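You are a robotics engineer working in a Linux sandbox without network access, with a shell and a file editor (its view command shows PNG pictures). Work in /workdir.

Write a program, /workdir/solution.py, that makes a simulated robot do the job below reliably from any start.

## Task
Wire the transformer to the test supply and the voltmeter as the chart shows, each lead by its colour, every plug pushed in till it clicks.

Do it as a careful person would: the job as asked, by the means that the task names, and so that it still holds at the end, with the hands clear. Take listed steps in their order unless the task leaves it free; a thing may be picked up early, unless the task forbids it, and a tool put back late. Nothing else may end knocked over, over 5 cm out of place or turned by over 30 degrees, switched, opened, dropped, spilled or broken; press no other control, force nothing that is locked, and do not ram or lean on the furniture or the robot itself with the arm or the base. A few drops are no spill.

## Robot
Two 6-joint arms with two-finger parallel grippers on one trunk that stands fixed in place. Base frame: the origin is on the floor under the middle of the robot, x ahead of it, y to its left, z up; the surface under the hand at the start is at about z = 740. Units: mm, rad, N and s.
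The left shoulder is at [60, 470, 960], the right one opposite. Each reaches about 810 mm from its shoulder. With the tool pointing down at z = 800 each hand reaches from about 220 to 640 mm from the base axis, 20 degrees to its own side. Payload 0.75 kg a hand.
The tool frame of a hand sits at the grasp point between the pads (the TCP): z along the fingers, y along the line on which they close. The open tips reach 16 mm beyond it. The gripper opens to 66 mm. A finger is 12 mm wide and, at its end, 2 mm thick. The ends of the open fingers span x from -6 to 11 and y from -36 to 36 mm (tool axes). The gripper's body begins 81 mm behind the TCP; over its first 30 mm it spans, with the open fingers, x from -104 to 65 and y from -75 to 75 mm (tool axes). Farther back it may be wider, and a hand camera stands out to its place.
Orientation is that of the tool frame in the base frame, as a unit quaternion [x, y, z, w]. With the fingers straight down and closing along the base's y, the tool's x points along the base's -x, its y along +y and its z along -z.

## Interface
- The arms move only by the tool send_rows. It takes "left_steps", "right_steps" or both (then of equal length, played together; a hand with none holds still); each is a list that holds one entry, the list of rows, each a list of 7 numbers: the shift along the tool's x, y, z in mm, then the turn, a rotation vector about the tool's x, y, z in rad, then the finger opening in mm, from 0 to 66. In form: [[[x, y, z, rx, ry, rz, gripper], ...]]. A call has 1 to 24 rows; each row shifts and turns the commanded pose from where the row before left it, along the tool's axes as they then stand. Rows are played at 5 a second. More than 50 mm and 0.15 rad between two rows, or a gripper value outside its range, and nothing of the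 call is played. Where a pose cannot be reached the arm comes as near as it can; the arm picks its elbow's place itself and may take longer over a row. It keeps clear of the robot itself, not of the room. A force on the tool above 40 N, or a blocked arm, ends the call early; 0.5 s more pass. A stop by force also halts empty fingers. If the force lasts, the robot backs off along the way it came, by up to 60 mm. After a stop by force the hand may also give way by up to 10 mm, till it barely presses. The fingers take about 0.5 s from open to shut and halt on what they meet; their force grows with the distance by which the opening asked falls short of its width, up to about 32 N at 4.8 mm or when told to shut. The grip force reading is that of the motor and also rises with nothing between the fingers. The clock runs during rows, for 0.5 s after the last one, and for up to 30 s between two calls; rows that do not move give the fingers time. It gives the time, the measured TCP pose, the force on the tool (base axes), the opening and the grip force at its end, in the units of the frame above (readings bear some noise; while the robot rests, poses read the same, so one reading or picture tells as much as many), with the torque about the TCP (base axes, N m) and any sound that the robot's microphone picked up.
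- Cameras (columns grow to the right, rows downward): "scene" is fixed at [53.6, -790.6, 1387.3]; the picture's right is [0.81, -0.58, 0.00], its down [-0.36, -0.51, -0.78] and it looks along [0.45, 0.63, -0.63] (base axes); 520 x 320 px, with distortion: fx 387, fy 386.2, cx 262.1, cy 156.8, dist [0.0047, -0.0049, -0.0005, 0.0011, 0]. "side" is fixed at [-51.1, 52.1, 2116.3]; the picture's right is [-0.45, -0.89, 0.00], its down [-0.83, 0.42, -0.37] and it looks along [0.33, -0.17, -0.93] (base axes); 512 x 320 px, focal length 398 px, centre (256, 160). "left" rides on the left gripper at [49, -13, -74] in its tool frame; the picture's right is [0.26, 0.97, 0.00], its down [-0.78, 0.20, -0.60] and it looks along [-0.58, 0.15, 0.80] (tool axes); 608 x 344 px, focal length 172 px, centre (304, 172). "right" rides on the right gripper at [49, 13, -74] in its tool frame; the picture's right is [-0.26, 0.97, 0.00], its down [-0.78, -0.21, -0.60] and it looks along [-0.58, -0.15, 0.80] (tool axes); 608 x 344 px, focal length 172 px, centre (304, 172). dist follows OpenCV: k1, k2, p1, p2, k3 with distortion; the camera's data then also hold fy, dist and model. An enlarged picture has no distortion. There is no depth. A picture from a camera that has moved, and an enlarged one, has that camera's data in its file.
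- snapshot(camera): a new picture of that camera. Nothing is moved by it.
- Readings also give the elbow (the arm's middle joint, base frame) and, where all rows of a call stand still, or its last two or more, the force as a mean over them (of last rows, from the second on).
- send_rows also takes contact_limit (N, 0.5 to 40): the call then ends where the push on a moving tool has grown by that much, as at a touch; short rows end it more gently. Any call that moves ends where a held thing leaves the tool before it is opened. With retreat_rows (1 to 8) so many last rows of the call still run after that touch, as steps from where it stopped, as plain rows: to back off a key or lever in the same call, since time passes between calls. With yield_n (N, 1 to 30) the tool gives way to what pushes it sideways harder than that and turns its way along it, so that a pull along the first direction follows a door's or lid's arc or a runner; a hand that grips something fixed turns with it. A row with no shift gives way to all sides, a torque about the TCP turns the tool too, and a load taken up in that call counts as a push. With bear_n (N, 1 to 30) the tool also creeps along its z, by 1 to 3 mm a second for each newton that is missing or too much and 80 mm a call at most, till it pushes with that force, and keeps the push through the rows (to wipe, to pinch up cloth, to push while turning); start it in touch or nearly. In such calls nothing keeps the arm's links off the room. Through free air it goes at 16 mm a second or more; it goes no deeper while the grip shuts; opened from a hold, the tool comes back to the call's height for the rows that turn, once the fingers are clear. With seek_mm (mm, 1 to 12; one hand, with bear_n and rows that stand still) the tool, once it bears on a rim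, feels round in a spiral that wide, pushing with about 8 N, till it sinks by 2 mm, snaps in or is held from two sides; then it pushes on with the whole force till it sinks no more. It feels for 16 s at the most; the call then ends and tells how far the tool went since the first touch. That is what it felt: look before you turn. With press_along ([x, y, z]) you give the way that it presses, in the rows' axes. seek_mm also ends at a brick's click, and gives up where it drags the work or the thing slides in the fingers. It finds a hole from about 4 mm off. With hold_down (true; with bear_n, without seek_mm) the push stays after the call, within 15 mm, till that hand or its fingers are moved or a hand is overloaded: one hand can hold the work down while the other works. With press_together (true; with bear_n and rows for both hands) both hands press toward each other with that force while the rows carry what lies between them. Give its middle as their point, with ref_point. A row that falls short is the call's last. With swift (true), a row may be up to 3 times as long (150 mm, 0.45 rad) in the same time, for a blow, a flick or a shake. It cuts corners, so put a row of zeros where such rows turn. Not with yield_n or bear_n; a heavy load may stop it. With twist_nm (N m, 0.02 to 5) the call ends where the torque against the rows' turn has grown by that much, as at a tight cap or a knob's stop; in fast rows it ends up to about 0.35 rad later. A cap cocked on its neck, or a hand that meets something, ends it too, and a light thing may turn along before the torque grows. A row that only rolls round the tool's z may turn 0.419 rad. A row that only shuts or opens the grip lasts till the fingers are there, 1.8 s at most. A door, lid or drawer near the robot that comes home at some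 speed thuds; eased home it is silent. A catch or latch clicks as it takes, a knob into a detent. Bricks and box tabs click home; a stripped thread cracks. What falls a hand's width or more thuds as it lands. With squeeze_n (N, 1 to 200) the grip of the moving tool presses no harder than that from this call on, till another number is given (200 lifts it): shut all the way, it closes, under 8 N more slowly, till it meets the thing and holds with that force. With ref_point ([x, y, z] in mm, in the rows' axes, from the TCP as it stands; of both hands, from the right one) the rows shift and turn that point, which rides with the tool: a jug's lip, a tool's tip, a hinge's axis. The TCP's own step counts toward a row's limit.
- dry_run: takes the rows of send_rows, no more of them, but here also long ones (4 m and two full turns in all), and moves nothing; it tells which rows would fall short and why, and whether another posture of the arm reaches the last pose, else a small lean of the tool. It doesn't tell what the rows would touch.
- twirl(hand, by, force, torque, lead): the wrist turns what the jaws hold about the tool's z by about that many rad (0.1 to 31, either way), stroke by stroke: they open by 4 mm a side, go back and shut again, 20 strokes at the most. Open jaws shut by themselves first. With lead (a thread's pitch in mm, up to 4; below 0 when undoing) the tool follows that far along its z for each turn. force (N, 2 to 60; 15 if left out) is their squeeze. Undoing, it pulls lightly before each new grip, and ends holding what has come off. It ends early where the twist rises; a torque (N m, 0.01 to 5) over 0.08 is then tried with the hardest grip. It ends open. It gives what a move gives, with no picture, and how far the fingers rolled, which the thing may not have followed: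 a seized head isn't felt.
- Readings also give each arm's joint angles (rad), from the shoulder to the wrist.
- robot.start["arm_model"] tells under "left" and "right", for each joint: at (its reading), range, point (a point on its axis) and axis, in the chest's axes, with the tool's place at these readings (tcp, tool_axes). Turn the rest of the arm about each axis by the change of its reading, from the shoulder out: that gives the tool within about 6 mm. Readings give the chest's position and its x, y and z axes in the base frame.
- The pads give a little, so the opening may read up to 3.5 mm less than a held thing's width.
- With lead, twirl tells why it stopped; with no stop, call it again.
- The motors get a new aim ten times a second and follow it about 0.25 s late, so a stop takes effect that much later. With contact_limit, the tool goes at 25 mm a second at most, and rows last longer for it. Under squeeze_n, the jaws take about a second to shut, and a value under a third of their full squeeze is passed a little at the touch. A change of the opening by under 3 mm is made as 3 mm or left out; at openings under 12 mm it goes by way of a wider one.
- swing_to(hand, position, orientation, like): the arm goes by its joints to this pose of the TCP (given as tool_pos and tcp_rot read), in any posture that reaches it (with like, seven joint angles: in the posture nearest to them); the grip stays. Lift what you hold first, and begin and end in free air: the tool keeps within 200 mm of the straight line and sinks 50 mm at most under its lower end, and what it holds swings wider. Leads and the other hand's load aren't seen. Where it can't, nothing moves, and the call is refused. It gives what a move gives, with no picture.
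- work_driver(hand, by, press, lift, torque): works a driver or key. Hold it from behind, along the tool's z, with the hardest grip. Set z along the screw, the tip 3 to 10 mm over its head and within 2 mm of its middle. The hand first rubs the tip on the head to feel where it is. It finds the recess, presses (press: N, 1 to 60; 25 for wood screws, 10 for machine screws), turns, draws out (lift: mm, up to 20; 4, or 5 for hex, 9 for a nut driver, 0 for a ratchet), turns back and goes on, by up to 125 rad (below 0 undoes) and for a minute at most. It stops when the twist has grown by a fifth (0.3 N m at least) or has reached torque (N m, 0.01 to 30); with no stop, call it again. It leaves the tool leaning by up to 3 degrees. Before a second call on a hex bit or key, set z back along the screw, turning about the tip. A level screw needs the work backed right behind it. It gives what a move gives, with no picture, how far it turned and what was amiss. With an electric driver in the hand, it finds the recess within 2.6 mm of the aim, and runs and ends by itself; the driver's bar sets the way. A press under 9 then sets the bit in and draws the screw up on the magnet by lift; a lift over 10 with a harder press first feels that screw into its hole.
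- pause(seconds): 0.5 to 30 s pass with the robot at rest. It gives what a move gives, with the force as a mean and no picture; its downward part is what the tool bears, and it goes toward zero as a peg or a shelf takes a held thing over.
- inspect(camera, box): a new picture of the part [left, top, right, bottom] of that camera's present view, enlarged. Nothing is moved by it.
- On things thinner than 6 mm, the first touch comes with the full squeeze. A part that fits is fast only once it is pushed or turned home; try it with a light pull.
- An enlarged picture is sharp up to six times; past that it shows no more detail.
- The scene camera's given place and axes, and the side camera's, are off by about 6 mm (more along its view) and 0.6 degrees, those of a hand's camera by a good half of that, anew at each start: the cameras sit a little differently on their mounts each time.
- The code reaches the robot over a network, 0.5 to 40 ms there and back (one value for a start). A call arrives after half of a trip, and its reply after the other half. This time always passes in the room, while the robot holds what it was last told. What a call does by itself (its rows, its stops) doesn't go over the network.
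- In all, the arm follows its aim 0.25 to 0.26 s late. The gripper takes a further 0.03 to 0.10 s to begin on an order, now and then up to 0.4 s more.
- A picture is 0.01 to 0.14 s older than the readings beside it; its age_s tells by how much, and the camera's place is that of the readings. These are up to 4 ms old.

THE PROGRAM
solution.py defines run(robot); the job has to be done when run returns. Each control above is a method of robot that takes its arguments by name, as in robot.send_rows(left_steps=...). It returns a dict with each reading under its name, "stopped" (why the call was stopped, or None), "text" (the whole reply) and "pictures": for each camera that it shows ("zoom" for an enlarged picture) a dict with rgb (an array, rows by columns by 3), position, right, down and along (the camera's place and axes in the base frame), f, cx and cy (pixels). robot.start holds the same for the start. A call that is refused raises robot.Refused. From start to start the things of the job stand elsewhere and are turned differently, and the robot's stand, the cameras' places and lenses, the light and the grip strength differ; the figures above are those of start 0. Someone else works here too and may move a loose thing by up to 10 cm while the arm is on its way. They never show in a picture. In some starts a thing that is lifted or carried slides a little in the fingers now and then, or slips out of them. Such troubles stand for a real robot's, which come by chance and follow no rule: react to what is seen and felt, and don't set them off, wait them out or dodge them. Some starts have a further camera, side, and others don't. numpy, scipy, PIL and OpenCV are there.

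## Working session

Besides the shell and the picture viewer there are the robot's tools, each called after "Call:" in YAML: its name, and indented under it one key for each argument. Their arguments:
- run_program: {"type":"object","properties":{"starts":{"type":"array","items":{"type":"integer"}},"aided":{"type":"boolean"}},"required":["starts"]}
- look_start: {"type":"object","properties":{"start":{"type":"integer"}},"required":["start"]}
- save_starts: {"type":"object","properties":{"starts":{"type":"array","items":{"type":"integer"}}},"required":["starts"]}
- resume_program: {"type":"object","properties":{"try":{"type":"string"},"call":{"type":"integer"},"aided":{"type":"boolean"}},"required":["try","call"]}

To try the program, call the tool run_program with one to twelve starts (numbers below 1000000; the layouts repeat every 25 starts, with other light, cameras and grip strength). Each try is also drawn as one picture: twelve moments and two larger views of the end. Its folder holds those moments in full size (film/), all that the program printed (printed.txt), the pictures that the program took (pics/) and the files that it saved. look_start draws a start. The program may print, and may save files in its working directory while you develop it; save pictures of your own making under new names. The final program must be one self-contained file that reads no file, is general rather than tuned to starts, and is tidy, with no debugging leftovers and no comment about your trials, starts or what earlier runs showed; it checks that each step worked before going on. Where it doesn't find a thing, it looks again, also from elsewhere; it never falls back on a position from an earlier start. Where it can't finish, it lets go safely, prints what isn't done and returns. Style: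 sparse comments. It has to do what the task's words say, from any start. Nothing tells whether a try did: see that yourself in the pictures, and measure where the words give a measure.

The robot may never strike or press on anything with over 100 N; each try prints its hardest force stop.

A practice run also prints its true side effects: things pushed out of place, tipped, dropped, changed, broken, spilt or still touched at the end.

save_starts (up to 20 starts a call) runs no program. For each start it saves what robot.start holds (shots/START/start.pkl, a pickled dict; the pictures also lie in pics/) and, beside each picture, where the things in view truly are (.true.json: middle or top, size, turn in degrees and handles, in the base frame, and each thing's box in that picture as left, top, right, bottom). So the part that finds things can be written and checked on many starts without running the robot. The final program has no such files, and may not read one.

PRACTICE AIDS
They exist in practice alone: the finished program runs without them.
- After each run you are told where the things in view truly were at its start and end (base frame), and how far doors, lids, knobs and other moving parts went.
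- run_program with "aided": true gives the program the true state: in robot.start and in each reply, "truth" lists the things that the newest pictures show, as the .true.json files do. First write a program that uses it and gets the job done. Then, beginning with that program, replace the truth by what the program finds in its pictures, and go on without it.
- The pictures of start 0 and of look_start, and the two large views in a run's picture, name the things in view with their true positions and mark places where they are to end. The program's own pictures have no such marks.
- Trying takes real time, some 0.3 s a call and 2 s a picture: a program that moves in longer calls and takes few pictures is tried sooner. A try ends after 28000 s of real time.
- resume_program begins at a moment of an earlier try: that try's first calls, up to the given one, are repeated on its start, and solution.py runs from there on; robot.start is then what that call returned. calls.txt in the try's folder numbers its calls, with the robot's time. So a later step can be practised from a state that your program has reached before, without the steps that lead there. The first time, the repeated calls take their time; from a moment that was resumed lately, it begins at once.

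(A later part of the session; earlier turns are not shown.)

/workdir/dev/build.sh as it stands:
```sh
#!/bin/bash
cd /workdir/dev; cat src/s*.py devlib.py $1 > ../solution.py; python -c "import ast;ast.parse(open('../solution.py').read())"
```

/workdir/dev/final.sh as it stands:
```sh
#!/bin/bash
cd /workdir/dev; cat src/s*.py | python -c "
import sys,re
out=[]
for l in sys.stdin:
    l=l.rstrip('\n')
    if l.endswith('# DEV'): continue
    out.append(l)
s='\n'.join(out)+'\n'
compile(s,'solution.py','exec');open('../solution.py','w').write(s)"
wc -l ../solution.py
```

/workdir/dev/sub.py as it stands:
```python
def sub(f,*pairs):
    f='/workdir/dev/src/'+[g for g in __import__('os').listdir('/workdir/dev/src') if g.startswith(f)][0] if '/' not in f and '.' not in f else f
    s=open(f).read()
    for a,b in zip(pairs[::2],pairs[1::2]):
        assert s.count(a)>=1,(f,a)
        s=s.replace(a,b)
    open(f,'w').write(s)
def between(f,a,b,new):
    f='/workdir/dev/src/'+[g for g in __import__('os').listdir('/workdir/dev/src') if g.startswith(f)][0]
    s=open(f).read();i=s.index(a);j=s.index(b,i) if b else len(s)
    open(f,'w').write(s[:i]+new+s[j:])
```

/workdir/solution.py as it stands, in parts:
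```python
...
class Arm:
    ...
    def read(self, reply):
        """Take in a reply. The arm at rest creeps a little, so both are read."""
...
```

```bash
cd /workdir/dev; cat src/s3_plug.py
```

```text
# ---------------------------------------------------------------- plugs

HUES = {'green': -133, 'blue': 120}


def table_colour(view):
    v, u = np.mgrid[4:view.mask.shape[0]:8, 4:view.mask.shape[1]:8]
    uv = np.c_[u.ravel(), v.ravel()]
    d = np.c_[(uv - view.c) / view.f, np.ones(len(uv))] @ view.R.T
    P = view.t - d * view.t[2] / np.minimum(d[:, 2:], -1e-3)
    rgb = view.rgb[uv[:, 1], uv[:, 0]]
    ok = (view.shows(uv) & (P[:, 0] > -300) & (P[:, 0] < -3) & (abs(P[:, 1]) < 550)
          & (rgb.min(1) > .65 * rgb.max(1)) & (rgb.max(1) > 60))
    if ok.sum() < 30:
        return np.array([150., 158., 137.])
    level = rgb[ok].mean(1)
    return np.median(rgb[ok] / level[:, None], 0) * np.percentile(level, 60)


def likeness(rgb, colour):
    """How much each pixel, given relative to the table's colour, looks like this lead."""
    top = rgb.max(-1)
    a, b = ((rgb[..., k] - rgb[..., 1]) / (top + .1) for k in (0, 2))
    chroma = np.hypot(a, b)
    if colour == 'black':
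        # Shadows keep the table's tint; the plug does not, save on its darkest facets.
        tint = a + .6 * b + .25 * ramp(top, .27, .14)
        return ramp(chroma, .27, .17) * ramp(tint, -.045, .025) * ramp(top - .3 * ramp(tint, 0, .08), .7, .35)
    hue = np.degrees(np.arctan2(b, a))
    # Bright light pales brown toward red's hue, but red is then the stronger colour.
    redder = hue + 13 + 28 * (np.clip(chroma, .42, .75) - .42)
    if colour == 'red':
        return ramp(chroma, .12, .28) * ramp(redder, -3, 3) * ramp(hue, 30, 15)
    if colour == 'brown':
        return ramp(chroma, .12, .25) * ramp(redder, 3, -3) * ramp(hue, -72, -59)
    return ramp(chroma, .12, .28) * ramp(abs(hue - HUES[colour]), 26, 16)


class Plug:
    """A plug's pose: p is the middle of the body's front, A's first column the pin's way."""

    def __init__(self, colour, p, A):
        self.colour, self.p, self.A = colour, p, A
        self.score = self.fit = self.crowd = 0.

    @property
    def axis(self):
        return self.A[:, 0]

    @property
    def yaw(self):
        return np.degrees(np.arctan2(self.axis[1], self.axis[0]))

    def at(self, s):
        return self.p + np.multiply.outer(s, self.axis)

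    def into(self, p, R):
        return Plug(self.colour, R.T @ (self.p - p), R.T @ self.A)

    def out_of(self, p, R):
        return Plug(self.colour, R @ self.p + p, R @ self.A)

    def moved(self, x):
        """Turned and shifted in its own axes, about the middle of the body."""
        A = self.A @ rot(x[:3])
        return Plug(self.colour, self.at(-BODY / 2) + self.A @ x[3:] + BODY / 2 * A[:, 0], A)

    def hull(self, radius=7.5, ends=(1, -BODY - CONE)):
        return np.array([self.p + self.A @ [s, radius * np.cos(a), radius * np.sin(a)]
                         for s in ends for a in np.arange(8) * np.pi / 4])

    def plausible(self):
        return self.score > .45 and self.fit > .55 or self.score > .72 and self.fit > .25


def plug_pattern():
    """Points (along, across) on and beside a plug, with weights for its colour."""
    body = np.linspace(-BODY + 2.5, -2.5, 7)
    groups = (([(s, w) for s in body for w in (-4.7, -1.7, 1.7, 4.7)], .8),
              ([(-BODY - s, 0) for s in (2, 5, 8, 11)], .2),
              ([(s, w) for s in body for w in (-9, 9)], -.5),
              ([(s, w) for s in (2.5, 5) for w in (-4.5, 4.5)], -.3),
              ([(s, 0) for s in (4, 7, 10)], -.1),
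              ([(-BODY - s, w) for s in (3, 6) for w in (-6.5, 6.5)], -.2))
    return (np.array([p for points, _ in groups for p in points]),
            np.array([w / len(points) for points, w in groups for _ in points]))


PATTERN, PATTERN_WEIGHT = plug_pattern()
MAP_X, MAP_Y, MAP_STEP = -276., -620., 1.5
MAP_POINTS = np.stack(np.meshgrid(MAP_X + MAP_STEP * np.arange(330), MAP_Y + MAP_STEP * np.arange(827),
                                  [FLAT], indexing='ij'), -1)[:, :, 0].astype(np.float32)


def top_view(view):
    """The picture laid out on the table, in units of the table's colour, and its px/mm there."""
    uv = view.project(MAP_POINTS, view.t.astype(np.float32), view.R.astype(np.float32))
    ray = MAP_POINTS - view.t
    depth = np.maximum(ray @ view.R[:, 2], 1)
    detail = view.f / depth * view.t[2] / norm(ray) * view.shows(uv)
    return sample(view.rgb, uv) / table_colour(view).astype(np.float32), detail


def lying_plugs(rgb, known, colour, least=.52):
    """Plugs of one colour in a top view, the best first."""
    rows, cols = np.nonzero(known)
    if not len(rows):
        return []
    window = np.s_[rows.min():rows.max() + 1, cols.min():cols.max() + 1]
    like = np.where(known, likeness(rgb, colour), .35)[window].astype(np.float32)
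    best, way = np.zeros_like(like), np.zeros_like(like)
    for yaw in np.radians(np.arange(0, 360, 10)):
        kernel = np.zeros((41, 41), np.float32)
        at = ((PATTERN + [BODY / 2, 0]) @ rz(yaw)[:2, :2].T / MAP_STEP + 20).round().astype(int)
        np.add.at(kernel, tuple(at.T), PATTERN_WEIGHT)
        value = cv2.filter2D(like, -1, kernel)
        way[value > best] = yaw
        best = np.maximum(best, value)
    best *= known[window]
    plugs = []
    while best.max() > least and len(plugs) < 5:
        i, j = np.unravel_index(best.argmax(), best.shape)
        A = rz(way[i, j])
        plugs.append(Plug(colour, MAP_POINTS[window][i, j] + BODY / 2 * A[:, 0], A))
        cv2.circle(best, (int(j), int(i)), 7, 0, -1)
        ends = [(int(j + s * A[1, 0]), int(i + s * A[0, 0])) for s in (-16, 12)]
        cv2.line(best, *ends, 0, 9)
    return plugs


def thin_and_dark(rgb):
    top = rgb.max(-1) + .01
    return ramp(top / cv2.morphologyEx(top, cv2.MORPH_CLOSE, np.ones((7, 7))), .75, .55)


def cord_pixels(rgb, colour):
    """Where a top view shows this lead. A black cord is too thin for its tint to tell."""
    like = likeness(rgb, colour)
    if colour == 'black':
        like = np.maximum(like, thin_and_dark(rgb) * ramp(np.ptp(rgb, axis=-1) / (rgb.max(-1) + .11), .25, .15))
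    return like > .4


def on_map(image, P):
    return sample(image, ((np.atleast_2d(P)[:, 1::-1] - [MAP_Y, MAP_X]) / MAP_STEP)[None])[0]


def along_cord(cord, plug, step=5.):
    """Places on a plug's cord: (the place, the plug as it would lie with the cord straight)."""
    like = cv2.GaussianBlur(cord.astype(np.float32), (0, 0), 1.)
    paths, ways, scores = plug.at(-BODY - CONE)[None, None], np.radians([plug.yaw + 180]), np.zeros(1)
    for _ in range(36):
        turns = np.tile(np.radians([-22, -10, 0, 10, 22]), len(ways))
        paths, ways = paths.repeat(5, 0), ways.repeat(5) + turns
        ends = paths[:, -1] + step * np.c_[np.cos(ways), np.sin(ways), 0 * ways]
        scores = scores.repeat(5) + on_map(like, ends) - 1.5 * turns ** 2
        cells = np.c_[ends[:, :2] / 2, ways / .15].round()
        order = np.argsort(-scores)
        best = order[np.sort(np.unique(cells[order], axis=0, return_index=True)[1])[:400]]
        paths, ways, scores = np.concatenate([paths, ends[:, None]], 1)[best], ways[best], scores[best]
    path, places = paths[0], []
    seen = on_map(like, path) > .35
    for k in range(2, len(path) - 1):
        if k > 11 and not seen[k - 12:k].any():
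            break
        if seen[k - 1:k + 2].all():
            way, place = unit(path[k - 1] - path[k + 1]), -BODY - CONE - k * step
            places.append((place, Plug(plug.colour, path[k] - place * way, rz(np.arctan2(way[1], way[0])))))
    return places


def onto_cord(cord, plug, place):
    """Shift the plug sideways till that place lies on the cord. None if no cord is near."""
    like = cv2.GaussianBlur(cord.astype(np.float32), (0, 0), 1.)
    options = [plug.moved(np.array([0, 0, 0, 0, t, 0])) for t in sorted(range(-10, 11), key=abs)]
    values = [on_map(like, option.at(place + np.arange(-8, 9, 2))).mean() for option in options]
    return options[np.argmax(values)] if max(values) > .3 else None


def patch(view, plug, along, across, height):
    """A level piece of the picture in a plug's axes, relative to the table's colour, and where it is seen."""
    uv = view.project(plug.at(along)[:, None] + np.outer(across, plug.A[:, 1]) + height * Z)
    return cv2.GaussianBlur(sample(view.rgb, uv), (0, 0), .5) / table_colour(view), view.shows(uv)


def crowding(view, plug):
    """How much of the ground on which the fingers would come down is taken by cords (0 to 1)."""
    across = np.arange(-24, 24.1, 1.5)
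    rgb, seen = patch(view, plug, np.arange(-34, -9, 1.5), across, -3)
    likes = [likeness(rgb, colour) for colour in CHART if colour != 'black']
    if plug.colour != 'black':
        likes.append(likeness(rgb, 'black') * thin_and_dark(rgb))
    return ramp((np.max(likes, 0) * seen)[:, abs(abs(across) - 11.5) < 3.6].mean(), .04, .2)


def cord_in_grip(view, plug):
    """Whether another lead runs through between the fingers that hold this plug."""
    rgb, seen = patch(view, plug, np.arange(-40, -23), np.arange(-8, 8.1, .5), 7)
    # In the fingers' shade, neither black nor the two reddish leads can be told apart.
    alike = {plug.colour, 'black'} | ({'red', 'brown'} if plug.colour in ('red', 'brown') else set())
    rows = seen.all(1)
    return rows.sum() > 6 and any((cv2.blur(likeness(rgb, colour), (4, 1))[rows, 2:-2] > .6).any(1).mean() > .85
                                  for colour in set(CHART) - alike)


def plug_outline(plug, eye):
    """Edge points in the plug's axes as seen from eye."""
    eye = plug.A.T @ (eye - plug.p)
    a = (np.arange(8) + .5) * np.pi / 4
    corner = FLAT / np.cos(np.pi / 8) * np.c_[0 * a, np.cos(a), np.sin(a)]
    face = np.c_[0 * a, np.cos(a - np.pi / 8), np.sin(a - np.pi / 8)]
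    lit = (face @ eye - FLAT) / norm(eye) > .14
    across = unit(np.cross(X, eye))
    e = Edges()
    for k in range(8):
        c, d = corner[k], corner[k - 1]
        if lit[k] != lit[(k + 1) % 8]:
            e.line(c - 1.5 * X, c - (BODY - 3) * X, c, 20, 'side')
        elif lit[k] and min(unit(eye) @ face[k], unit(eye) @ face[(k + 1) % 8]) > .35:
            e.line(c - 1.5 * X, c - (BODY - 1.5) * X, across, 10, 'facet', weight=.5)
        for s, way, cover, part in ((0, 1, 2.8, 'front'), (-BODY, -1, 4.8, 'rear')):
            if lit[k] != (way * (eye[0] - s) > 0):
                for u in (.2, .4, .6, .8):
                    P = .94 * (d + u * (c - d)) + s * X
                    if abs(P @ across) > cover:
                        e.add(P[None], unit(c - d), way * X, True, 1.5, part)
    for side in (-1, 1):
        w = side * across
        e.line(3 * X + 1.7 * w, (PIN - 2.5) * X + 1.7 * w, w, 8, 'pin', weight=.5)
    e.line(PIN * X - .5 * across, PIN * X + .5 * across, X, 3, 'tip')
    return e


def outline_in(view, plug):
    e = plug_outline(plug, view.t)
    return e, *image_normals(view, plug.p + e.P @ plug.A.T, e.T @ plug.A.T, e.N @ plug.A.T)[:2]


def fit_plug(view, plug, sigma, like=None):
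    """The plug's pose that fits the picture, near the given one. sigma: degrees, mm in its axes."""
    sigma = np.r_[np.radians(sigma[:3]), sigma[3:]]
    rgb = view.rgb / table_colour(view).astype(np.float32)
    if like is None:
        like = likeness(cv2.GaussianBlur(rgb, (0, 0), .8), plug.colour)
    like = np.where(view.mask, like, .4).astype(np.float32)
    scale = view.f / ((plug.at(-BODY / 2) - view.t) @ view.R[:, 2])
    outline, _, normals = outline_in(view, plug)
    share = dict(side=.25, facet=0, front=.3, rear=.05, pin=.15, tip=.1)
    if not view.shows(view.project(plug.at(np.array([0., 6.])))).any():
        share['rear'] = .3
    weight = np.array([share[part] / (outline.part == part).sum() for part in outline.part])

    def colour_score(xs, blur):
        axis = rot(xs[:, :3])[:, :, 0] @ plug.A.T
        middle = plug.at(-BODY / 2) + xs[:, 3:] @ plug.A.T
        across = unit(np.cross(axis, view.t - middle))
        P = middle[:, None] + (PATTERN[:, :1] + BODY / 2) * axis[:, None] + PATTERN[:, 1:] * across[:, None]
        return sample(cv2.GaussianBlur(like, (0, 0), blur), view.project(P)) @ PATTERN_WEIGHT

    def score(xs, k):
        blur = max(1., scale * .75 ** k * 1.6)
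        gy, gx = np.gradient(cv2.GaussianBlur(np.log(rgb + .15), (0, 0), blur), axis=(0, 1))
        P = (outline.P + BODY / 2 * X) @ rot(xs[:, :3]).transpose(0, 2, 1) + xs[:, None, 3:]
        uv = view.project(plug.at(-BODY / 2) + P @ plug.A.T)
        slope = norm(sample(gx, uv) * normals[:, :1] + sample(gy, uv) * normals[:, 1:])
        return colour_score(xs, 1.5 * blur) + np.where(view.shows(uv), np.tanh(4 * blur * slope), .3) @ weight

    x, _ = search(score, np.diag(sigma ** 2), 7, 1000)
    x[0] = 0
    steps = np.diag([1e-4] * 3 + [1e-2] * 3)
    for reach in (1.5, 1., .7, .5, .4):
        reach = max(2., np.round(2 * reach * scale) / 2)
        e, uv, n = outline_in(view, plug.moved(x))
        at, values = profiles(np.dstack([rgb, like]), uv, n, reach)
        slope = norm(gaussian_filter1d(values[..., :3], 2, 1, order=1))
        drop = ramp(-gaussian_filter1d(values[..., 3], 4, 1, order=1), 0, .05)
        rim = np.isin(e.part, ('side', 'front', 'rear'))
        d, height = peaks(at, slope * np.where(rim[:, None], .25 + .75 * drop, 1), reach)
        d += peaks(*rebase(at, slope, d), 1.)[0]
        found = uv + d[:, None] * n
        seen = view.shows(uv + 2 * n)
        ok = seen & (height > .012) & (abs(d) < reach)
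        for _ in range(3):
            poses = [plug.moved(x + step) for step in np.r_[np.zeros((1, 6)), steps]]
            uvs = np.array([view.project(q.p + e.P @ q.A.T) for q in poses])
            r = ((found - uvs[0]) * n).sum(1)
            J = (((uvs[1:] - uvs[0]) * n).sum(-1) / steps.sum(1)[:, None]).T
            w = ok * e.weight / (1 + (2.5 * r / reach) ** 2) ** 2
            H = J.T @ (J * w[:, None]) + np.diag(sigma ** -2.)
            x += np.linalg.solve(H, J.T @ (w * r) - x / sigma ** 2)
    fitted, good = plug.moved(x), ok & (abs(r) < 1.3)
    fitted.score = float(colour_score(x[None], scale * .7)[0])
    groups = (('side',), ('front',), ('pin', 'tip')) if seen[e.part == 'front'].any() else (('side',), ('rear',))
    fitted.fit = np.mean([good[k].sum() / max(3, seen[k].sum()) for k in (np.isin(e.part, g) for g in groups)])
    fitted.debug = dict(found=found, uv=uvs[0], ok=ok, r=r, n=n, e=e, H=H, x=x, like=like)  # DEV
    return fitted


def socket_empty(view, seat):
    """Whether the bright ring round the socket's hole is to be seen."""
    circle = np.array([rx(a) @ Y for a in np.arange(16) * np.pi / 8])
    shifts = np.array(list(itertools.product([-.4], *2 * [np.arange(-1.5, 1.6, .25)])))[:, None]
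    hole, ring, face = (sample(view.gray, view.project(seat.p + (shifts + radius * circle) @ seat.A.T)) + 5
                        for radius in (1, 2.54, 4.2))
    return np.median(ring / np.maximum(hole, face), 1).max() > 1.4


def plug_in_socket(view, seat):
    """The plug that stands in this seat, judged by its rear half, or None."""
    mask, best = view.mask.copy(), None
    rgb = cv2.GaussianBlur(view.rgb / table_colour(view), (0, 0), .8)
    tint = (rgb[..., ::2] - rgb[..., 1:2]) / (rgb.max(-1, keepdims=True) + .1)
    like = likeness(rgb, seat.colour)
    body = view.project(seat.at(np.linspace(-27, -12, 9))[:, None] + np.outer((-3, 0, 3), Y))
    if sample(like, body).mean() < .1:
        return None
    like = np.maximum(like, ramp(norm(tint - np.median(sample(tint, body), (0, 1))), .1, .05))
    for gap in (.5, 4, 7.5, 11):
        guess = Plug(seat.colour, seat.at(-gap), seat.A)
        view.hide(guess.hull(11, (PIN + 2, -6)))
        plug = fit_plug(view, guess, [1, 2, 2, 1.2, 1, .7], like)
        view.mask = mask.copy()
        plug.score = sample(like, view.project(plug.at(np.linspace(-26, -4, 23)))[None]).mean()
        if plug.score > .5 and plug.fit > (best.fit + .15 if best else .35):
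            best = plug
    return best


def rebase(at, response, centre):
    """Short pieces of the profiles round the given places."""
    near = np.arange(-7, 7.1, .5)
    return near, np.array([np.interp(c + near, at, line) for c, line in zip(centre, response)])
```

```bash
cd /workdir/dev; python - <<'E'
from sub import sub
sub('s6',"except (Trouble, self.robot.Refused, np.linalg.LinAlgError) as trouble:","except (Trouble, self.robot.Refused, ValueError, cv2.error) as trouble:")
sub('s6',"            print('  at', len(self.robot.log))  # DEV\n","            print('  at', len(self.robot.log), '' if isinstance(trouble, Trouble) else 'EXC ' + __import__('traceback').format_exc()[-700:])  # DEV\n")
E
./final.sh; cp ../solution.py final_a.py; grep -n "print\|DEV\|debug" ../solution.py; awk 'length>120' ../solution.py; python -m pyflakes ../solution.py 2>&1 | head; python - <<'E'
import ast,re
s=open('/workdir/solution.py').read()
t=ast.parse(s)
for n in ast.walk(t):
    if isinstance(n,(ast.FunctionDef,ast.ClassDef)) and len(re.findall(r'\b'+n.name+r'\b',s))<2 and not n.name.startswith('__'): print('unused',n.name)
for n in t.body:
    if isinstance(n,ast.Assign):
        for m in ast.walk(n.targets[0]):
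            if isinstance(m,ast.Name) and len(re.findall(r'\b'+m.id+r'\b',s))<2: print('unused',m.id)
for f in ast.walk(t):
    if isinstance(f,ast.FunctionDef):
        st={m.id for m in ast.walk(f) if isinstance(m,ast.Name) and isinstance(m.ctx,ast.Store)}|{a.arg for a in f.args.args}
        ld={m.id for m in ast.walk(f) if isinstance(m,ast.Name) and isinstance(m.ctx,ast.Load)}
        if st-ld-{'_','self'}: print(f.name,st-ld-{'_','self'})
E
./build.sh; rm -f ../runs/03[0-8]_*/log.bin; rm -rf ../runs/039_*/pics; df -h /workdir | tail -1
```

```text
1984 ../solution.py
1954:            print('setback:', trouble)
1978:                print(f'not done: the {colour} plug is not seen to be home in {socket}')
1980:            print('done: all ten plugs clicked home')
python3.13: No module named pyflakes
unused run
/dev/vda        252G  2.7G   79G   4% /
```

Call:
run_program:
  starts: [2202,2203,2205,2206,2208,2209,2212,2213,2214,2215,2217,2218]

```text
start 2202: the program ran to its end; ended at 656 s after 616 calls; force stops 0; side effects: none; picture: runs/040_start2202/film.png
truly, at the start (base frame, mm): brown lead middle [354.0, 143.0, 743.0]; brown plug middle [468.0, 144.0, 746.0], turned -111.0 degrees; brown plug middle [442.0, 77.0, 746.0], turned -111.0 degrees; blue lead middle [282.0, 248.0, 743.0]; blue plug middle [394.0, 257.0, 746.0], turned -105.0 degrees; blue plug middle [376.0, 187.0, 746.0], turned -105.0 degrees; green lead middle [306.0, -36.0, 743.0]; green plug middle [417.0, -19.0, 746.0], turned -100.0 degrees; green plug middle [405.0, -90.0, 746.0], turned -100.0 degrees; black lead middle [282.0, -261.0, 744.0]; black plug middle [395.0, -262.0, 747.0], turned -111.0 degrees; black plug middle [368.0, -337.0, 746.0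], turned -112.0 degrees; red lead middle [304.0, -199.0, 744.0]; red plug middle [396.0, -136.0, 746.0], turned -74.0 degrees; red plug middle [416.0, -205.0, 746.0], turned -75.0 degrees; rewound transformer middle [587.0, -50.0, 792.0], turned -90.0 degrees
truly, at the end (base frame, mm): brown lead middle [420.0, 86.0, 763.0]; brown plug middle [506.0, 203.0, 788.0], turned -89.0 degrees; brown plug middle [506.0, -30.0, 788.0], turned -91.0 degrees; blue lead middle [424.0, 85.0, 776.0]; blue plug middle [507.0, 6.0, 788.0], turned -91.0 degrees; blue plug middle [507.0, 165.0, 788.0], turned -89.0 degrees; green lead middle [415.0, 89.0, 768.0]; green plug middle [506.0, 42.0, 788.0], turned -91.0 degrees; green plug middle [506.0, 127.0, 788.0], turned -89.0 degrees; black lead middle [421.0, -154.0, 775.0]; black plug middle [507.0, -235.0, 788.0], turned -91.0 degrees; black plug middle [507.0, -76.0, 788.0], turned -89.0 degrees; red lead middle [406.0, -211.0, 765.0]; red plug middle [507.0, -148.0, 788.0], turned -90.0 degrees; red plug middle [507.0, -275.0, 788.0], turned -90.0 degrees

start 2203: the program ran to its end; ended at 653 s after 637 calls; force stops 0; side effects: none; picture: runs/040_start2203/film.png
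truly, at the start (base frame, mm): brown lead middle [275.0, 200.0, 743.0]; brown plug middle [382.0, 232.0, 746.0], turned -92.0 degrees; brown plug middle [380.0, 160.0, 746.0], turned -92.0 degrees; blue lead middle [285.0, 336.0, 743.0]; blue plug middle [397.0, 344.0, 746.0], turned -105.0 degrees; blue plug middle [379.0, 274.0, 746.0], turned -105.0 degrees; green lead middle [332.0, 55.0, 743.0]; green plug middle [443.0, 72.0, 746.0], turned -100.0 degrees; green plug middle [431.0, 2.0, 746.0], turned -100.0 degrees; black lead middle [362.0, -200.0, 743.0]; black plug middle [472.0, -178.0, 746.0], turned -97.0 degrees; black plug middle [462.0, -249.0, 746.0], turned -97.0 degrees; red lead middle [315.0, -75.0, 743.0]; red plug middle [423.0, -48.0, 746.0], turned -95.0 degrees; red plug middle [418.0, -120.0, 746.0], turned -95.0 degrees; rewound transformer middle [587.0, 50.0, 792.0], turned -90.0 degrees
truly, at the end (base frame, mm): brown lead middle [421.0, 188.0, 763.0]; brown plug middle [506.0, 303.0, 788.0], turned -89.0 degrees; brown plug middle [506.0, 70.0, 788.0], turned -91.0 degrees; blue lead middle [418.0, 186.0, 780.0]; blue plug middle [507.0, 106.0, 788.0], turned -91.0 degrees; blue plug middle [506.0, 265.0, 788.0], turned -89.0 degrees; green lead middle [416.0, 190.0, 768.0]; green plug middle [507.0, 142.0, 788.0], turned -91.0 degrees; green plug middle [506.0, 227.0, 788.0], turned -90.0 degrees; black lead middle [422.0, -60.0, 781.0]; black plug middle [506.0, -135.0, 788.0], turned -91.0 degrees; black plug middle [507.0, 23.0, 788.0], turned -89.0 degrees; red lead middle [413.0, -107.0, 759.0]; red plug middle [506.0, -48.0, 788.0], turned -90.0 degrees; red plug middle [507.0, -175.0, 788.0], turned -90.0 degrees

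start 2205: the program ran to its end; ended at 685 s after 675 calls; force stops 0; side effects: none; picture: runs/040_start2205/film.png
truly, at the start (base frame, mm): brown lead middle [363.0, 166.0, 743.0]; brown plug middle [472.0, 140.0, 746.0], turned -122.0 degrees; brown plug middle [434.0, 79.0, 746.0], turned -122.0 degrees; blue lead middle [406.0, 337.0, 743.0]; blue plug middle [518.0, 333.0, 746.0], turned -111.0 degrees; blue plug middle [492.0, 266.0, 746.0], turned -111.0 degrees; green lead middle [314.0, -4.0, 743.0]; green plug middle [426.0, -2.0, 746.0], turned -108.0 degrees; green plug middle [404.0, -70.0, 746.0], turned -108.0 degrees; black lead middle [337.0, -394.0, 743.0]; black plug middle [419.0, -317.0, 746.0], turned -66.0 degrees; black plug middle [448.0, -383.0, 746.0], turned -66.0 degrees; red lead middle [339.0, -192.0, 743.0]; red plug middle [433.0, -130.0, 746.0], turned -75.0 degrees; red plug middle [451.0, -200.0, 746.0], turned -75.0 degrees; rewound transformer middle [587.0, -50.0, 792.0], turned -90.0 degrees
truly, at the end (base frame, mm): brown lead middle [421.0, 87.0, 763.0]; brown plug middle [506.0, 203.0, 788.0], turned -89.0 degrees; brown plug middle [506.0, -30.0, 788.0], turned -91.0 degrees; blue lead middle [423.0, 87.0, 777.0]; blue plug middle [507.0, 6.0, 788.0], turned -91.0 degrees; blue plug middle [506.0, 165.0, 788.0], turned -89.0 degrees; green lead middle [416.0, 87.0, 767.0]; green plug middle [507.0, 42.0, 788.0], turned -91.0 degrees; green plug middle [506.0, 127.0, 788.0], turned -90.0 degrees; black lead middle [418.0, -158.0, 784.0]; black plug middle [506.0, -235.0, 788.0], turned -91.0 degrees; black plug middle [506.0, -76.0, 788.0], turned -89.0 degrees; red lead middle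 [406.0, -211.0, 765.0]; red plug middle [507.0, -148.0, 788.0], turned -90.0 degrees; red plug middle [506.0, -275.0, 788.0], turned -90.0 degrees

start 2206: the program ran to its end; ended at 610 s after 626 calls; force stops 0; side effects: none; picture: runs/040_start2206/film.png
truly, at the start (base frame, mm): brown lead middle [304.0, 208.0, 743.0]; brown plug middle [416.0, 205.0, 746.0], turned -110.0 degrees; brown plug middle [391.0, 137.0, 746.0], turned -110.0 degrees; blue lead middle [360.0, 297.0, 743.0]; blue plug middle [460.0, 347.0, 746.0], turned -82.0 degrees; blue plug middle [470.0, 276.0, 746.0], turned -82.0 degrees; green lead middle [344.0, 31.0, 743.0]; green plug middle [453.0, 58.0, 746.0], turned -95.0 degrees; green plug middle [447.0, -13.0, 746.0], turned -95.0 degrees; black lead middle [245.0, -183.0, 743.0]; black plug middle [356.0, -167.0, 747.0], turned -103.0 degrees; black plug middle [341.0, -240.0, 746.0], turned -101.0 degrees; red lead middle [348.0, -139.0, 743.0]; red plug middle [429.0, -62.0, 746.0], turned -65.0 degrees; red plug middle [459.0, -128.0, 746.0], turned -65.0 degrees; rewound transformer middle [587.0, 50.0, 792.0], turned -90.0 degrees
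truly, at the end (base frame, mm): brown lead middle [421.0, 187.0, 765.0]; brown plug middle [507.0, 303.0, 788.0], turned -89.0 degrees; brown plug middle [507.0, 70.0, 788.0], turned -91.0 degrees; blue lead middle [429.0, 189.0, 769.0]; blue plug middle [506.0, 106.0, 788.0], turned -91.0 degrees; blue plug middle [507.0, 265.0, 788.0], turned -89.0 degrees; green lead middle [414.0, 186.0, 773.0]; green plug middle [506.0, 142.0, 788.0], turned -91.0 degrees; green plug middle [506.0, 227.0, 788.0], turned -90.0 degrees; black lead middle [419.0, -55.0, 783.0]; black plug middle [506.0, -135.0, 788.0], turned -91.0 degrees; black plug middle [507.0, 23.0, 788.0], turned -88.0 degrees; red lead middle [406.0, -110.0, 764.0]; red plug middle [507.0, -48.0, 788.0], turned -90.0 degrees; red plug middle [506.0, -175.0, 788.0], turned -90.0 degrees

start 2208: the program ran to its end; ended at 680 s after 677 calls; force stops 0; side effects: none; picture: runs/040_start2208/film.png
truly, at the start (base frame, mm): brown lead middle [260.0, 89.0, 743.0]; brown plug middle [372.0, 85.0, 746.0], turned -111.0 degrees; brown plug middle [347.0, 18.0, 746.0], turned -111.0 degrees; blue lead middle [440.0, 421.0, 743.0]; blue plug middle [546.0, 384.0, 746.0], turned -128.0 degrees; blue plug middle [502.0, 328.0, 746.0], turned -128.0 degrees; green lead middle [369.0, 28.0, 743.0]; green plug middle [472.0, 82.0, 746.0], turned -88.0 degrees; green plug middle [474.0, 10.0, 746.0], turned -88.0 degrees; black lead middle [344.0, -317.0, 743.0]; black plug middle [416.0, -231.0, 746.0], turned -59.0 degrees; black plug middle [453.0, -292.0, 746.0], turned -59.0 degrees; red lead middle [281.0, -112.0, 743.0]; red plug middle [388.0, -78.0, 746.0], turned -91.0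 degrees; red plug middle [386.0, -150.0, 746.0], turned -91.0 degrees; rewound transformer middle [587.0, 0.0, 792.0], turned -90.0 degrees
truly, at the end (base frame, mm): brown lead middle [423.0, 144.0, 762.0]; brown plug middle [506.0, 253.0, 788.0], turned -90.0 degrees; brown plug middle [507.0, 20.0, 788.0], turned -90.0 degrees; blue lead middle [419.0, 138.0, 780.0]; blue plug middle [506.0, 56.0, 788.0], turned -91.0 degrees; blue plug middle [507.0, 215.0, 788.0], turned -89.0 degrees; green lead middle [416.0, 138.0, 767.0]; green plug middle [506.0, 92.0, 788.0], turned -91.0 degrees; green plug middle [507.0, 177.0, 788.0], turned -90.0 degrees; black lead middle [420.0, -109.0, 782.0]; black plug middle [507.0, -185.0, 788.0], turned -91.0 degrees; black plug middle [506.0, -27.0, 788.0], turned -89.0 degrees; red lead middle [407.0, -159.0, 764.0]; red plug middle [507.0, -98.0, 788.0], turned -90.0 degrees; red plug middle [507.0, -225.0, 788.0], turned -91.0 degrees

start 2209: the program ran to its end; ended at 743 s after 681 calls; force stops 0; side effects: none; picture: runs/040_start2209/film.png
truly, at the start (base frame, mm): brown lead middle [336.0, 148.0, 744.0]; brown plug middle [446.0, 151.0, 747.0], turned -110.0 degrees; brown plug middle [428.0, 78.0, 746.0], turned -110.0 degrees; blue lead middle [360.0, 227.0, 744.0]; blue plug middle [435.0, 309.0, 746.0], turned -60.0 degrees; blue plug middle [471.0, 246.0, 746.0], turned -60.0 degrees; green lead middle [297.0, -37.0, 743.0]; green plug middle [409.0, -30.0, 746.0], turned -105.0 degrees; green plug middle [390.0, -100.0, 746.0], turned -105.0 degrees; black lead middle [377.0, -406.0, 743.0]; black plug middle [456.0, -326.0, 746.0], turned -64.0 degrees; black plug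 middle [488.0, -391.0, 746.0], turned -64.0 degrees; red lead middle [356.0, -163.0, 743.0]; red plug middle [459.0, -118.0, 746.0], turned -85.0 degrees; red plug middle [465.0, -190.0, 746.0], turned -85.0 degrees; rewound transformer middle [587.0, -50.0, 792.0], turned -90.0 degrees
truly, at the end (base frame, mm): brown lead middle [429.0, 74.0, 762.0]; brown plug middle [506.0, 203.0, 788.0], turned -90.0 degrees; brown plug middle [507.0, -30.0, 788.0], turned -90.0 degrees; blue lead middle [439.0, 86.0, 774.0]; blue plug middle [507.0, 165.0, 788.0], turned -90.0 degrees; blue plug middle [507.0, 6.0, 788.0], turned -91.0 degrees; green lead middle [421.0, 73.0, 764.0]; green plug middle [507.0, 42.0, 788.0], turned -91.0 degrees; green plug middle [506.0, 127.0, 788.0], turned -89.0 degrees; black lead middle [419.0, -159.0, 782.0]; black plug middle [507.0, -235.0, 788.0], turned -91.0 degrees; black plug middle [507.0, -76.0, 788.0], turned -90.0 degrees; red lead middle [406.0, -211.0, 765.0]; red plug middle [507.0, -148.0, 788.0], turned -90.0 degrees; red plug middle [507.0, -275.0, 788.0], turned -90.0 degrees

start 2212: the program ran to its end; ended at 684 s after 668 calls; force stops 0; side effects: none; picture: runs/040_start2212/film.png
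truly, at the start (base frame, mm): brown lead middle [322.0, 218.0, 743.0]; brown plug middle [430.0, 188.0, 746.0], turned -124.0 degrees; brown plug middle [389.0, 129.0, 746.0], turned -124.0 degrees; blue lead middle [325.0, 412.0, 743.0]; blue plug middle [437.0, 408.0, 746.0], turned -110.0 degrees; blue plug middle [412.0, 341.0, 746.0], turned -110.0 degrees; green lead middle [309.0, -13.0, 743.0]; green plug middle [390.0, 64.0, 746.0], turned -65.0 degrees; green plug middle [420.0, -1.0, 746.0], turned -65.0 degrees; black lead middle [336.0, -225.0, 743.0]; black plug middle [446.0, -249.0, 746.0], turned -121.0 degrees; black plug middle [409.0, -310.0, 746.0], turned -121.0 degrees; red lead middle [355.0, -108.0, 743.0]; red plug middle [449.0, -48.0, 746.0], turned -76.0 degrees; red plug middle [467.0, -117.0, 746.0], turned -76.0 degrees; rewound transformer middle [587.0, 50.0, 792.0], turned -90.0 degrees
truly, at the end (base frame, mm): brown lead middle [421.0, 186.0, 763.0]; brown plug middle [507.0, 303.0, 788.0], turned -89.0 degrees; brown plug middle [507.0, 70.0, 788.0], turned -91.0 degrees; blue lead middle [428.0, 190.0, 770.0]; blue plug middle [506.0, 106.0, 788.0], turned -91.0 degrees; blue plug middle [507.0, 265.0, 788.0], turned -90.0 degrees; green lead middle [414.0, 187.0, 773.0]; green plug middle [507.0, 142.0, 788.0], turned -91.0 degrees; green plug middle [507.0, 227.0, 788.0], turned -90.0 degrees; black lead middle [422.0, -60.0, 780.0]; black plug middle [506.0, -135.0, 788.0], turned -91.0 degrees; black plug middle [507.0, 23.0, 788.0], turned -88.0 degrees; red lead middle [406.0, -108.0, 765.0]; red plug middle [506.0, -48.0, 788.0], turned -90.0 degrees; red plug middle [506.0, -175.0, 788.0], turned -91.0 degrees

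start 2213: the program ran to its end; ended at 644 s after 647 calls; force stops 0; side effects: none; picture: runs/040_start2213/film.png
truly, at the start (base frame, mm): brown lead middle [350.0, 30.0, 743.0]; brown plug middle [444.0, 91.0, 746.0], turned -76.0 degrees; brown plug middle [461.0, 21.0, 746.0], turned -76.0 degrees; blue lead middle [353.0, 159.0, 743.0]; blue plug middle [443.0, 227.0, 746.0], turned -72.0 degrees; blue plug middle [465.0, 158.0, 746.0], turned -72.0 degrees; green lead middle [326.0, -130.0, 743.0]; green plug middle [423.0, -74.0, 746.0], turned -79.0 degrees; green plug middle [437.0, -145.0, 746.0], turned -79.0 degrees; black lead middle [392.0, -495.0, 743.0]; black plug middle [466.0, -410.0, 746.0], turned -60.0 degrees; black plug middle [502.0, -472.0, 746.0], turned -60.0 degrees; red lead middle [319.0, -250.0, 743.0]; red plug middle [428.0, -222.0, 746.0], turned -94.0 degrees; red plug middle [422.0, -294.0, 746.0], turned -94.0 degrees; rewound transformer middle [587.0, -100.0, 792.0], turned -90.0 degrees
truly, at the end (base frame, mm): brown lead middle [424.0, 32.0, 762.0]; brown plug middle [507.0, 153.0, 788.0], turned -90.0 degrees; brown plug middle [507.0, -80.0, 788.0], turned -91.0 degrees; blue lead middle [424.0, 40.0, 776.0]; blue plug middle [507.0, -44.0, 788.0], turned -91.0 degrees; blue plug middle [506.0, 115.0, 788.0], turned -89.0 degrees; green lead middle [419.0, 47.0, 765.0]; green plug middle [506.0, -8.0, 788.0], turned -90.0 degrees; green plug middle [506.0, 77.0, 788.0], turned -89.0 degrees; black lead middle [418.0, -209.0, 783.0]; black plug middle [506.0, -285.0, 788.0], turned -91.0 degrees; black plug middle [507.0, -126.0, 788.0], turned -90.0 degrees; red lead middle [406.0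, -261.0, 765.0]; red plug middle [506.0, -198.0, 788.0], turned -90.0 degrees; red plug middle [507.0, -325.0, 788.0], turned -90.0 degrees

start 2214: the program ran to its end; ended at 660 s after 651 calls; force stops 0; side effects: none; picture: runs/040_start2214/film.png
truly, at the start (base frame, mm): brown lead middle [258.0, 4.0, 744.0]; brown plug middle [362.0, 47.0, 747.0], turned -87.0 degrees; brown plug middle [365.0, -27.0, 746.0], turned -87.0 degrees; blue lead middle [341.0, 257.0, 743.0]; blue plug middle [449.0, 289.0, 746.0], turned -92.0 degrees; blue plug middle [446.0, 217.0, 746.0], turned -92.0 degrees; green lead middle [337.0, 69.0, 743.0]; green plug middle [446.0, 98.0, 746.0], turned -94.0 degrees; green plug middle [440.0, 26.0, 746.0], turned -94.0 degrees; black lead middle [308.0, -342.0, 743.0]; black plug middle [408.0, -290.0, 746.0], turned -81.0 degrees; black plug middle [418.0, -361.0, 746.0], turned -81.0 degrees; red lead middle [282.0, -190.0, 743.0]; red plug middle [383.0, -142.0, 746.0], turned -83.0 degrees; red plug middle [392.0, -213.0, 746.0], turned -83.0 degrees; rewound transformer middle [587.0, -50.0, 792.0], turned -90.0 degrees
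truly, at the end (base frame, mm): brown lead middle [419.0, 86.0, 771.0]; brown plug middle [507.0, 203.0, 788.0], turned -89.0 degrees; brown plug middle [507.0, -30.0, 788.0], turned -90.0 degrees; blue lead middle [424.0, 90.0, 778.0]; blue plug middle [506.0, 6.0, 788.0], turned -91.0 degrees; blue plug middle [507.0, 165.0, 788.0], turned -89.0 degrees; green lead middle [404.0, 85.0, 763.0]; green plug middle [507.0, 127.0, 788.0], turned -90.0 degrees; green plug middle [506.0, 42.0, 788.0], turned -90.0 degrees; black lead middle [419.0, -158.0, 783.0]; black plug middle [506.0, -235.0, 788.0], turned -91.0 degrees; black plug middle [506.0, -76.0, 788.0], turned -90.0 degrees; red lead middle [406.0, -211.0, 764.0]; red plug middle [507.0, -148.0, 788.0], turned -90.0 degrees; red plug middle [507.0, -275.0, 788.0], turned -90.0 degrees

start 2215: the program ran to its end; ended at 688 s after 686 calls; force stops 0; side effects: none; picture: runs/040_start2215/film.png
truly, at the start (base frame, mm): brown lead middle [359.0, 184.0, 743.0]; brown plug middle [464.0, 225.0, 746.0], turned -87.0 degrees; brown plug middle [467.0, 153.0, 746.0], turned -87.0 degrees; blue lead middle [348.0, 349.0, 743.0]; blue plug middle [456.0, 380.0, 746.0], turned -93.0 degrees; blue plug middle [452.0, 308.0, 746.0], turned -93.0 degrees; green lead middle [361.0, -9.0, 743.0]; green plug middle [428.0, 81.0, 746.0], turned -56.0 degrees; green plug middle [469.0, 22.0, 746.0], turned -56.0 degrees; black lead middle [248.0, -182.0, 743.0]; black plug middle [331.0, -106.0, 746.0], turned -67.0 degrees; black plug middle [360.0, -172.0, 746.0], turned -66.0 degrees; red lead middle [352.0, -78.0, 744.0]; red plug middle [463.0, -46.0, 746.0], turned -98.0 degrees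; red plug middle [452.0, -117.0, 746.0], turned -98.0 degrees; rewound transformer middle [587.0, 50.0, 792.0], turned -90.0 degrees
truly, at the end (base frame, mm): brown lead middle [422.0, 186.0, 762.0]; brown plug middle [506.0, 303.0, 788.0], turned -89.0 degrees; brown plug middle [507.0, 70.0, 788.0], turned -91.0 degrees; blue lead middle [418.0, 187.0, 780.0]; blue plug middle [507.0, 106.0, 788.0], turned -91.0 degrees; blue plug middle [506.0, 265.0, 788.0], turned -89.0 degrees; green lead middle [417.0, 190.0, 767.0]; green plug middle [507.0, 142.0, 788.0], turned -91.0 degrees; green plug middle [507.0, 227.0, 788.0], turned -90.0 degrees; black lead middle [419.0, -59.0, 787.0]; black plug middle [506.0, -135.0, 788.0], turned -91.0 degrees; black plug middle [506.0, 24.0, 788.0], turned -89.0 degrees; red lead middle [406.0, -121.0, 764.0]; red plug middle [506.0, -48.0, 788.0], turned -90.0 degrees; red plug middle [506.0, -175.0, 788.0], turned -90.0 degrees

start 2217: the program ran to its end; ended at 639 s after 649 calls; force stops 0; side effects: none; picture: runs/040_start2217/film.png
truly, at the start (base frame, mm): brown lead middle [346.0, 212.0, 743.0]; brown plug middle [458.0, 225.0, 746.0], turned -102.0 degrees; brown plug middle [442.0, 154.0, 746.0], turned -102.0 degrees; blue lead middle [288.0, 305.0, 743.0]; blue plug middle [388.0, 356.0, 746.0], turned -82.0 degrees; blue plug middle [398.0, 285.0, 746.0], turned -82.0 degrees; green lead middle [319.0, 1.0, 743.0]; green plug middle [417.0, 56.0, 746.0], turned -79.0 degrees; green plug middle [430.0, -14.0, 746.0], turned -79.0 degrees; black lead middle [360.0, -306.0, 743.0]; black plug middle [459.0, -253.0, 746.0], turned -81.0 degrees; black plug middle [470.0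, -325.0, 746.0], turned -81.0 degrees; red lead middle [339.0, -148.0, 743.0]; red plug middle [418.0, -68.0, 746.0], turned -63.0 degrees; red plug middle [450.0, -132.0, 746.0], turned -63.0 degrees; rewound transformer middle [587.0, 50.0, 792.0], turned -90.0 degrees
truly, at the end (base frame, mm): brown lead middle [421.0, 186.0, 763.0]; brown plug middle [506.0, 303.0, 788.0], turned -89.0 degrees; brown plug middle [507.0, 70.0, 788.0], turned -91.0 degrees; blue lead middle [428.0, 190.0, 770.0]; blue plug middle [506.0, 106.0, 788.0], turned -91.0 degrees; blue plug middle [507.0, 265.0, 788.0], turned -89.0 degrees; green lead middle [414.0, 186.0, 774.0]; green plug middle [506.0, 142.0, 788.0], turned -91.0 degrees; green plug middle [507.0, 227.0, 788.0], turned -90.0 degrees; black lead middle [422.0, -60.0, 781.0]; black plug middle [507.0, -135.0, 788.0], turned -91.0 degrees; black plug middle [507.0, 23.0, 788.0], turned -88.0 degrees; red lead middle [406.0, -109.0, 765.0]; red plug middle [507.0, -48.0, 788.0], turned -90.0 degrees; red plug middle [506.0, -175.0, 788.0], turned -90.0 degrees

start 2218: the program ran to its end; ended at 724 s after 703 calls; force stops 0; side effects: none; picture: runs/040_start2218/film.png
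truly, at the start (base frame, mm): brown lead middle [297.0, 118.0, 744.0]; brown plug middle [409.0, 125.0, 746.0], turned -107.0 degrees; brown plug middle [390.0, 56.0, 746.0], turned -106.0 degrees; blue lead middle [262.0, 186.0, 744.0]; blue plug middle [340.0, 267.0, 746.0], turned -63.0 degrees; blue plug middle [373.0, 203.0, 747.0], turned -63.0 degrees; green lead middle [346.0, -102.0, 743.0]; green plug middle [445.0, -49.0, 746.0], turned -81.0 degrees; green plug middle [456.0, -121.0, 746.0], turned -81.0 degrees; black lead middle [308.0, -360.0, 743.0]; black plug middle [417.0, -331.0, 746.0], turned -94.0 degrees; black plug middle [412.0, -403.0, 746.0], turned -94.0 degrees; red lead middle [321.0, -221.0, 743.0]; red plug middle [424.0, -176.0, 746.0], turned -85.0 degrees; red plug middle [430.0, -248.0, 746.0], turned -85.0 degrees; rewound transformer middle [587.0, -50.0, 792.0], turned -90.0 degrees
truly, at the end (base frame, mm): brown lead middle [421.0, 86.0, 763.0]; brown plug middle [507.0, 203.0, 788.0], turned -89.0 degrees; brown plug middle [506.0, -30.0, 788.0], turned -91.0 degrees; blue lead middle [415.0, 79.0, 768.0]; blue plug middle [506.0, 165.0, 788.0], turned -90.0 degrees; blue plug middle [506.0, 6.0, 788.0], turned -90.0 degrees; green lead middle [415.0, 87.0, 772.0]; green plug middle [507.0, 42.0, 788.0], turned -91.0 degrees; green plug middle [507.0, 127.0, 788.0], turned -90.0 degrees; black lead middle [418.0, -158.0, 783.0]; black plug middle [506.0, -235.0, 788.0], turned -90.0 degrees; black plug middle [507.0, -76.0, 788.0], turned -89.0 degrees; red lead middle [407.0, -211.0, 764.0]; red plug middle [508.0, -148.0, 788.0], turned -90.0 degrees; red plug middle [507.0, -275.0, 788.0], turned -90.0 degrees
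```

```bash
cd /workdir/dev; grep -H "^done\|^not done\|setback\|STOP\|HEARD\|EXC\|REOPEN\|relocate" ../runs/040_*/printed.txt | sed 's/.*040_start//; s/.printed.txt//' | cut -c1-150; rm -rf ../runs/040_*/pics
```

```text
2202:done: all ten plugs clicked home
2203:done: all ten plugs clicked home
2205:setback: the green plug is not where it was
2205: relocate 3.3 left 15 0 True -69.3 [-147.23   70.38    5.76] -29 -> [-50.   120.     6.47] 264
2205:done: all ten plugs clicked home
2206:done: all ten plugs clicked home
2208:setback: the fingers shut to 8.9 mm, not on the brown lead
2208:done: all ten plugs clicked home
2209:setback: the fingers shut to 8.9 mm, not on the blue lead
2209: relocate 9.4 left 25 35 False -8 [-39.36 286.05   7.34] 57 -> [-100.    340.      6.47] 565
2209:done: all ten plugs clicked home
2212:done: all ten plugs clicked home
2213:done: all ten plugs clicked home
2214:done: all ten plugs clicked home
2215:setback: the fingers shut to 0.0 mm, not on the black lead
2215:done: all ten plugs clicked home
2217:done: all ten plugs clicked home
2218: relocate 5.4 right 30 0 True -18 [-67.78 -57.38   6.89] -34 -> [-100.      0.      6.47] 574
2218:done: all ten plugs clicked home
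```

```bash
cd /workdir/runs; grep -B7 -A14 "not where it was" 040_start2205/printed.txt | cut -c1-170; echo ----; grep -B5 -A6 "shut to" 040_start2208/printed.txt 040_start2209/printed.txt 040_start2215/printed.txt -h | cut -c1-170
```

```text
  held [32.7 -0.3 29. ] ax 30.2 -1.0 0.18 0.91  193
  near [-2.6  0.2  0.2] [-0.2  0. ]
  push True [-17.3  10.3   4.4] 227 0:-0.5,0.2,0.2,19 0:-0.0,0.0,0.3,19 1:1.3,-0.5,0.4,19 1:1.8,-0.6,0.5,18 2:2.3,-0.6,0.8,7 3:2.8,-0.5,0.8,5 4:4.2,-0.6,0.8,19 4:6.4,-0.7
  see green [-116.7  -17.4    7.4] -18 1.00 0.93 c0.0  237
  see green [-94.7  50.7   7.5] -19 0.72 0.70 c1.0  239
green [-95.  51.   7.] -19 c1.0 -> transformer earth ('left', 30, 0) t 157.5 240
  see green [-93.9  51.8   7.9] -18 0.65 0.45 c0.1  242
setback: the green plug is not where it was
  at 243 
  see green [-116.6  -17.2    7.1] -18 0.99 0.95 c0.0  250
  see green [-94.4  51.2   7. ] -19 0.77 0.79 c1.0  252
green [-94.  51.   7.] -19 c1.0 -> transformer earth ('left', 30, 0) t 164.5 253
 relocate 3.3 left 15 0 True -69.3 [-147.23   70.38    5.76] -29 -> [-50.   120.     6.47] 264
  down 0 [ 0.3 -0.1 -0.1] [-10.1  15.4   5.3]
  see green [-114.7  -17.1    8.9] -37 1.00 0.70 c0.0  290
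  see green [-62.1 122.    7.3] 3 0.90 0.88 c0.2  292
green [-62. 122.   7.] 3 c0.2 -> transformer earth ('left', 30, 0) t 208.0 293
  see green [-62.  122.7   8.7] 5 0.96 0.64 c0.0  295
  down 0 [ 2.1 -2.9  2.3] [-0.5 -2.1  4.2]
  held [30.8  0.3 31.1] ax 30.5 -0.5 0.79 0.86  307
  held [30.9  0.3 30.8] ax 30.3 -0.3 0.81 0.93  311
  sight right True 253 255 [-0.1  0.2 -0. ]
----
  push True [-12.3  -3.9   1.4] 163 0:-0.9,1.8,-1.9,6 2:-0.7,1.9,-3.1,22 3:-0.7,1.6,-1.1,10 4:0.2,0.8,0.7,9 5:1.5,-0.1,0.3,20 5:3.6,-0.4,0.2,19 5:4.6,-0.3,0.3,22 5:5.3,-0
  see brown [-147.5   88.9    7.1] -25 0.99 0.95 c0.0  173
brown [-147.   89.    7.] -25 c0.0 -> supply L ('left', 25, 0) t 114.8 174
  see brown [-147.4   88.7    7.7] -25 0.81 0.93 c0.0  176
  down 0 [ 1.4  0.3 -0.3] [-6.1 11.7  4.2]
setback: the fingers shut to 8.9 mm, not on the brown lead
  at 187 
  see brown [-120.3  113.4    6.6] 30 0.92 1.00 c0.0  194
brown [-120.  113.    7.] 30 c0.0 -> supply L ('left', 30, 0) t 133.2 195
  see brown [-120.5  113.8    6. ] 30 0.89 0.96 c0.0  197
  down 0 [-0.4 -1.3 -0.9] [-7.9 12.6  4. ]
  held [33.7 -0.  29.8] ax 30.2 0.0 0.68 0.86  209
--
  push True [-23.6   6.9   4.2] 524 0:-0.1,-0.7,0.6,14 1:-0.2,-1.0,-0.1,7 2:1.3,1.5,0.0,19 2:3.1,1.1,-0.5,20 2:3.6,1.2,-0.5,18 3:4.1,1.6,0.1,16 4:4.5,1.7,0.5,15 5:5.2,1.9
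  see blue [-49.7 282.8   6.3] 56 1.00 0.95 c0.0  534
blue [-50. 283.   6.] 56 c0.0 -> primary 0 ('left', 35, -24) t 359.3 535
  see blue [-49.6 282.8   6. ] 56 0.94 0.82 c0.0  537
  down 0 [ 1.  -1.2 -0. ] [-14.1   8.8  10. ]
setback: the fingers shut to 8.9 mm, not on the blue lead
  at 548 
  see blue [-42.1 281.8   7.3] 57 1.00 0.88 c0.0  555
blue [-42. 282.   7.] 57 c0.0 -> primary 0 None t 379.6 556
 relocate 9.4 left 25 35 False -8 [-39.36 286.05   7.34] 57 -> [-100.    340.      6.47] 565
  see blue [-42.6 282.2   6.6] 57 0.97 0.96 c0.0  569
  down 0 [ 0.3 -0.4 -0.5] [-13.    5.5   6.1]
--
  push True [-26.3  -1.5  -6.2] 924 0:-1.3,0.7,-0.8,2 1:-0.2,-0.9,1.1,11 1:0.3,0.3,1.1,16 3:0.7,0.5,0.5,20 4:1.0,0.0,0.3,11 5:1.5,-0.2,0.3,20 6:2.9,-0.2,0.2,16 6:3.3,-0.3
  see black [-140.5 -207.1    6.6] 11 0.84 0.90 c1.0  934
black [-140. -207.    7.] 11 c1.0 -> secondary 0 ('right', 30, 8) t 593.2 935
  see black [-139.8 -207.1    6.6] 11 0.74 0.99 c1.0  937
  down 0 [0.4 1.8 2.6] [-9.6 -8.1 11. ]
setback: the fingers shut to 0.0 mm, not on the black lead
  at 948 
  see black [-106.6 -260.5    6. ] -38 0.94 0.95 c0.0  955
black [-107. -260.    6.] -38 c0.0 -> secondary 0 ('right', 30, 0) t 613.0 956
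  see black [-106.5 -260.7    7. ] -38 0.94 0.83 c0.0  958
  down 0 [ 0.4  0.9 -0.4] [ -9.2 -11.5   5.8]
  held [34.   0.2 29.9] ax 30.1 0.3 0.70 0.82  970
```

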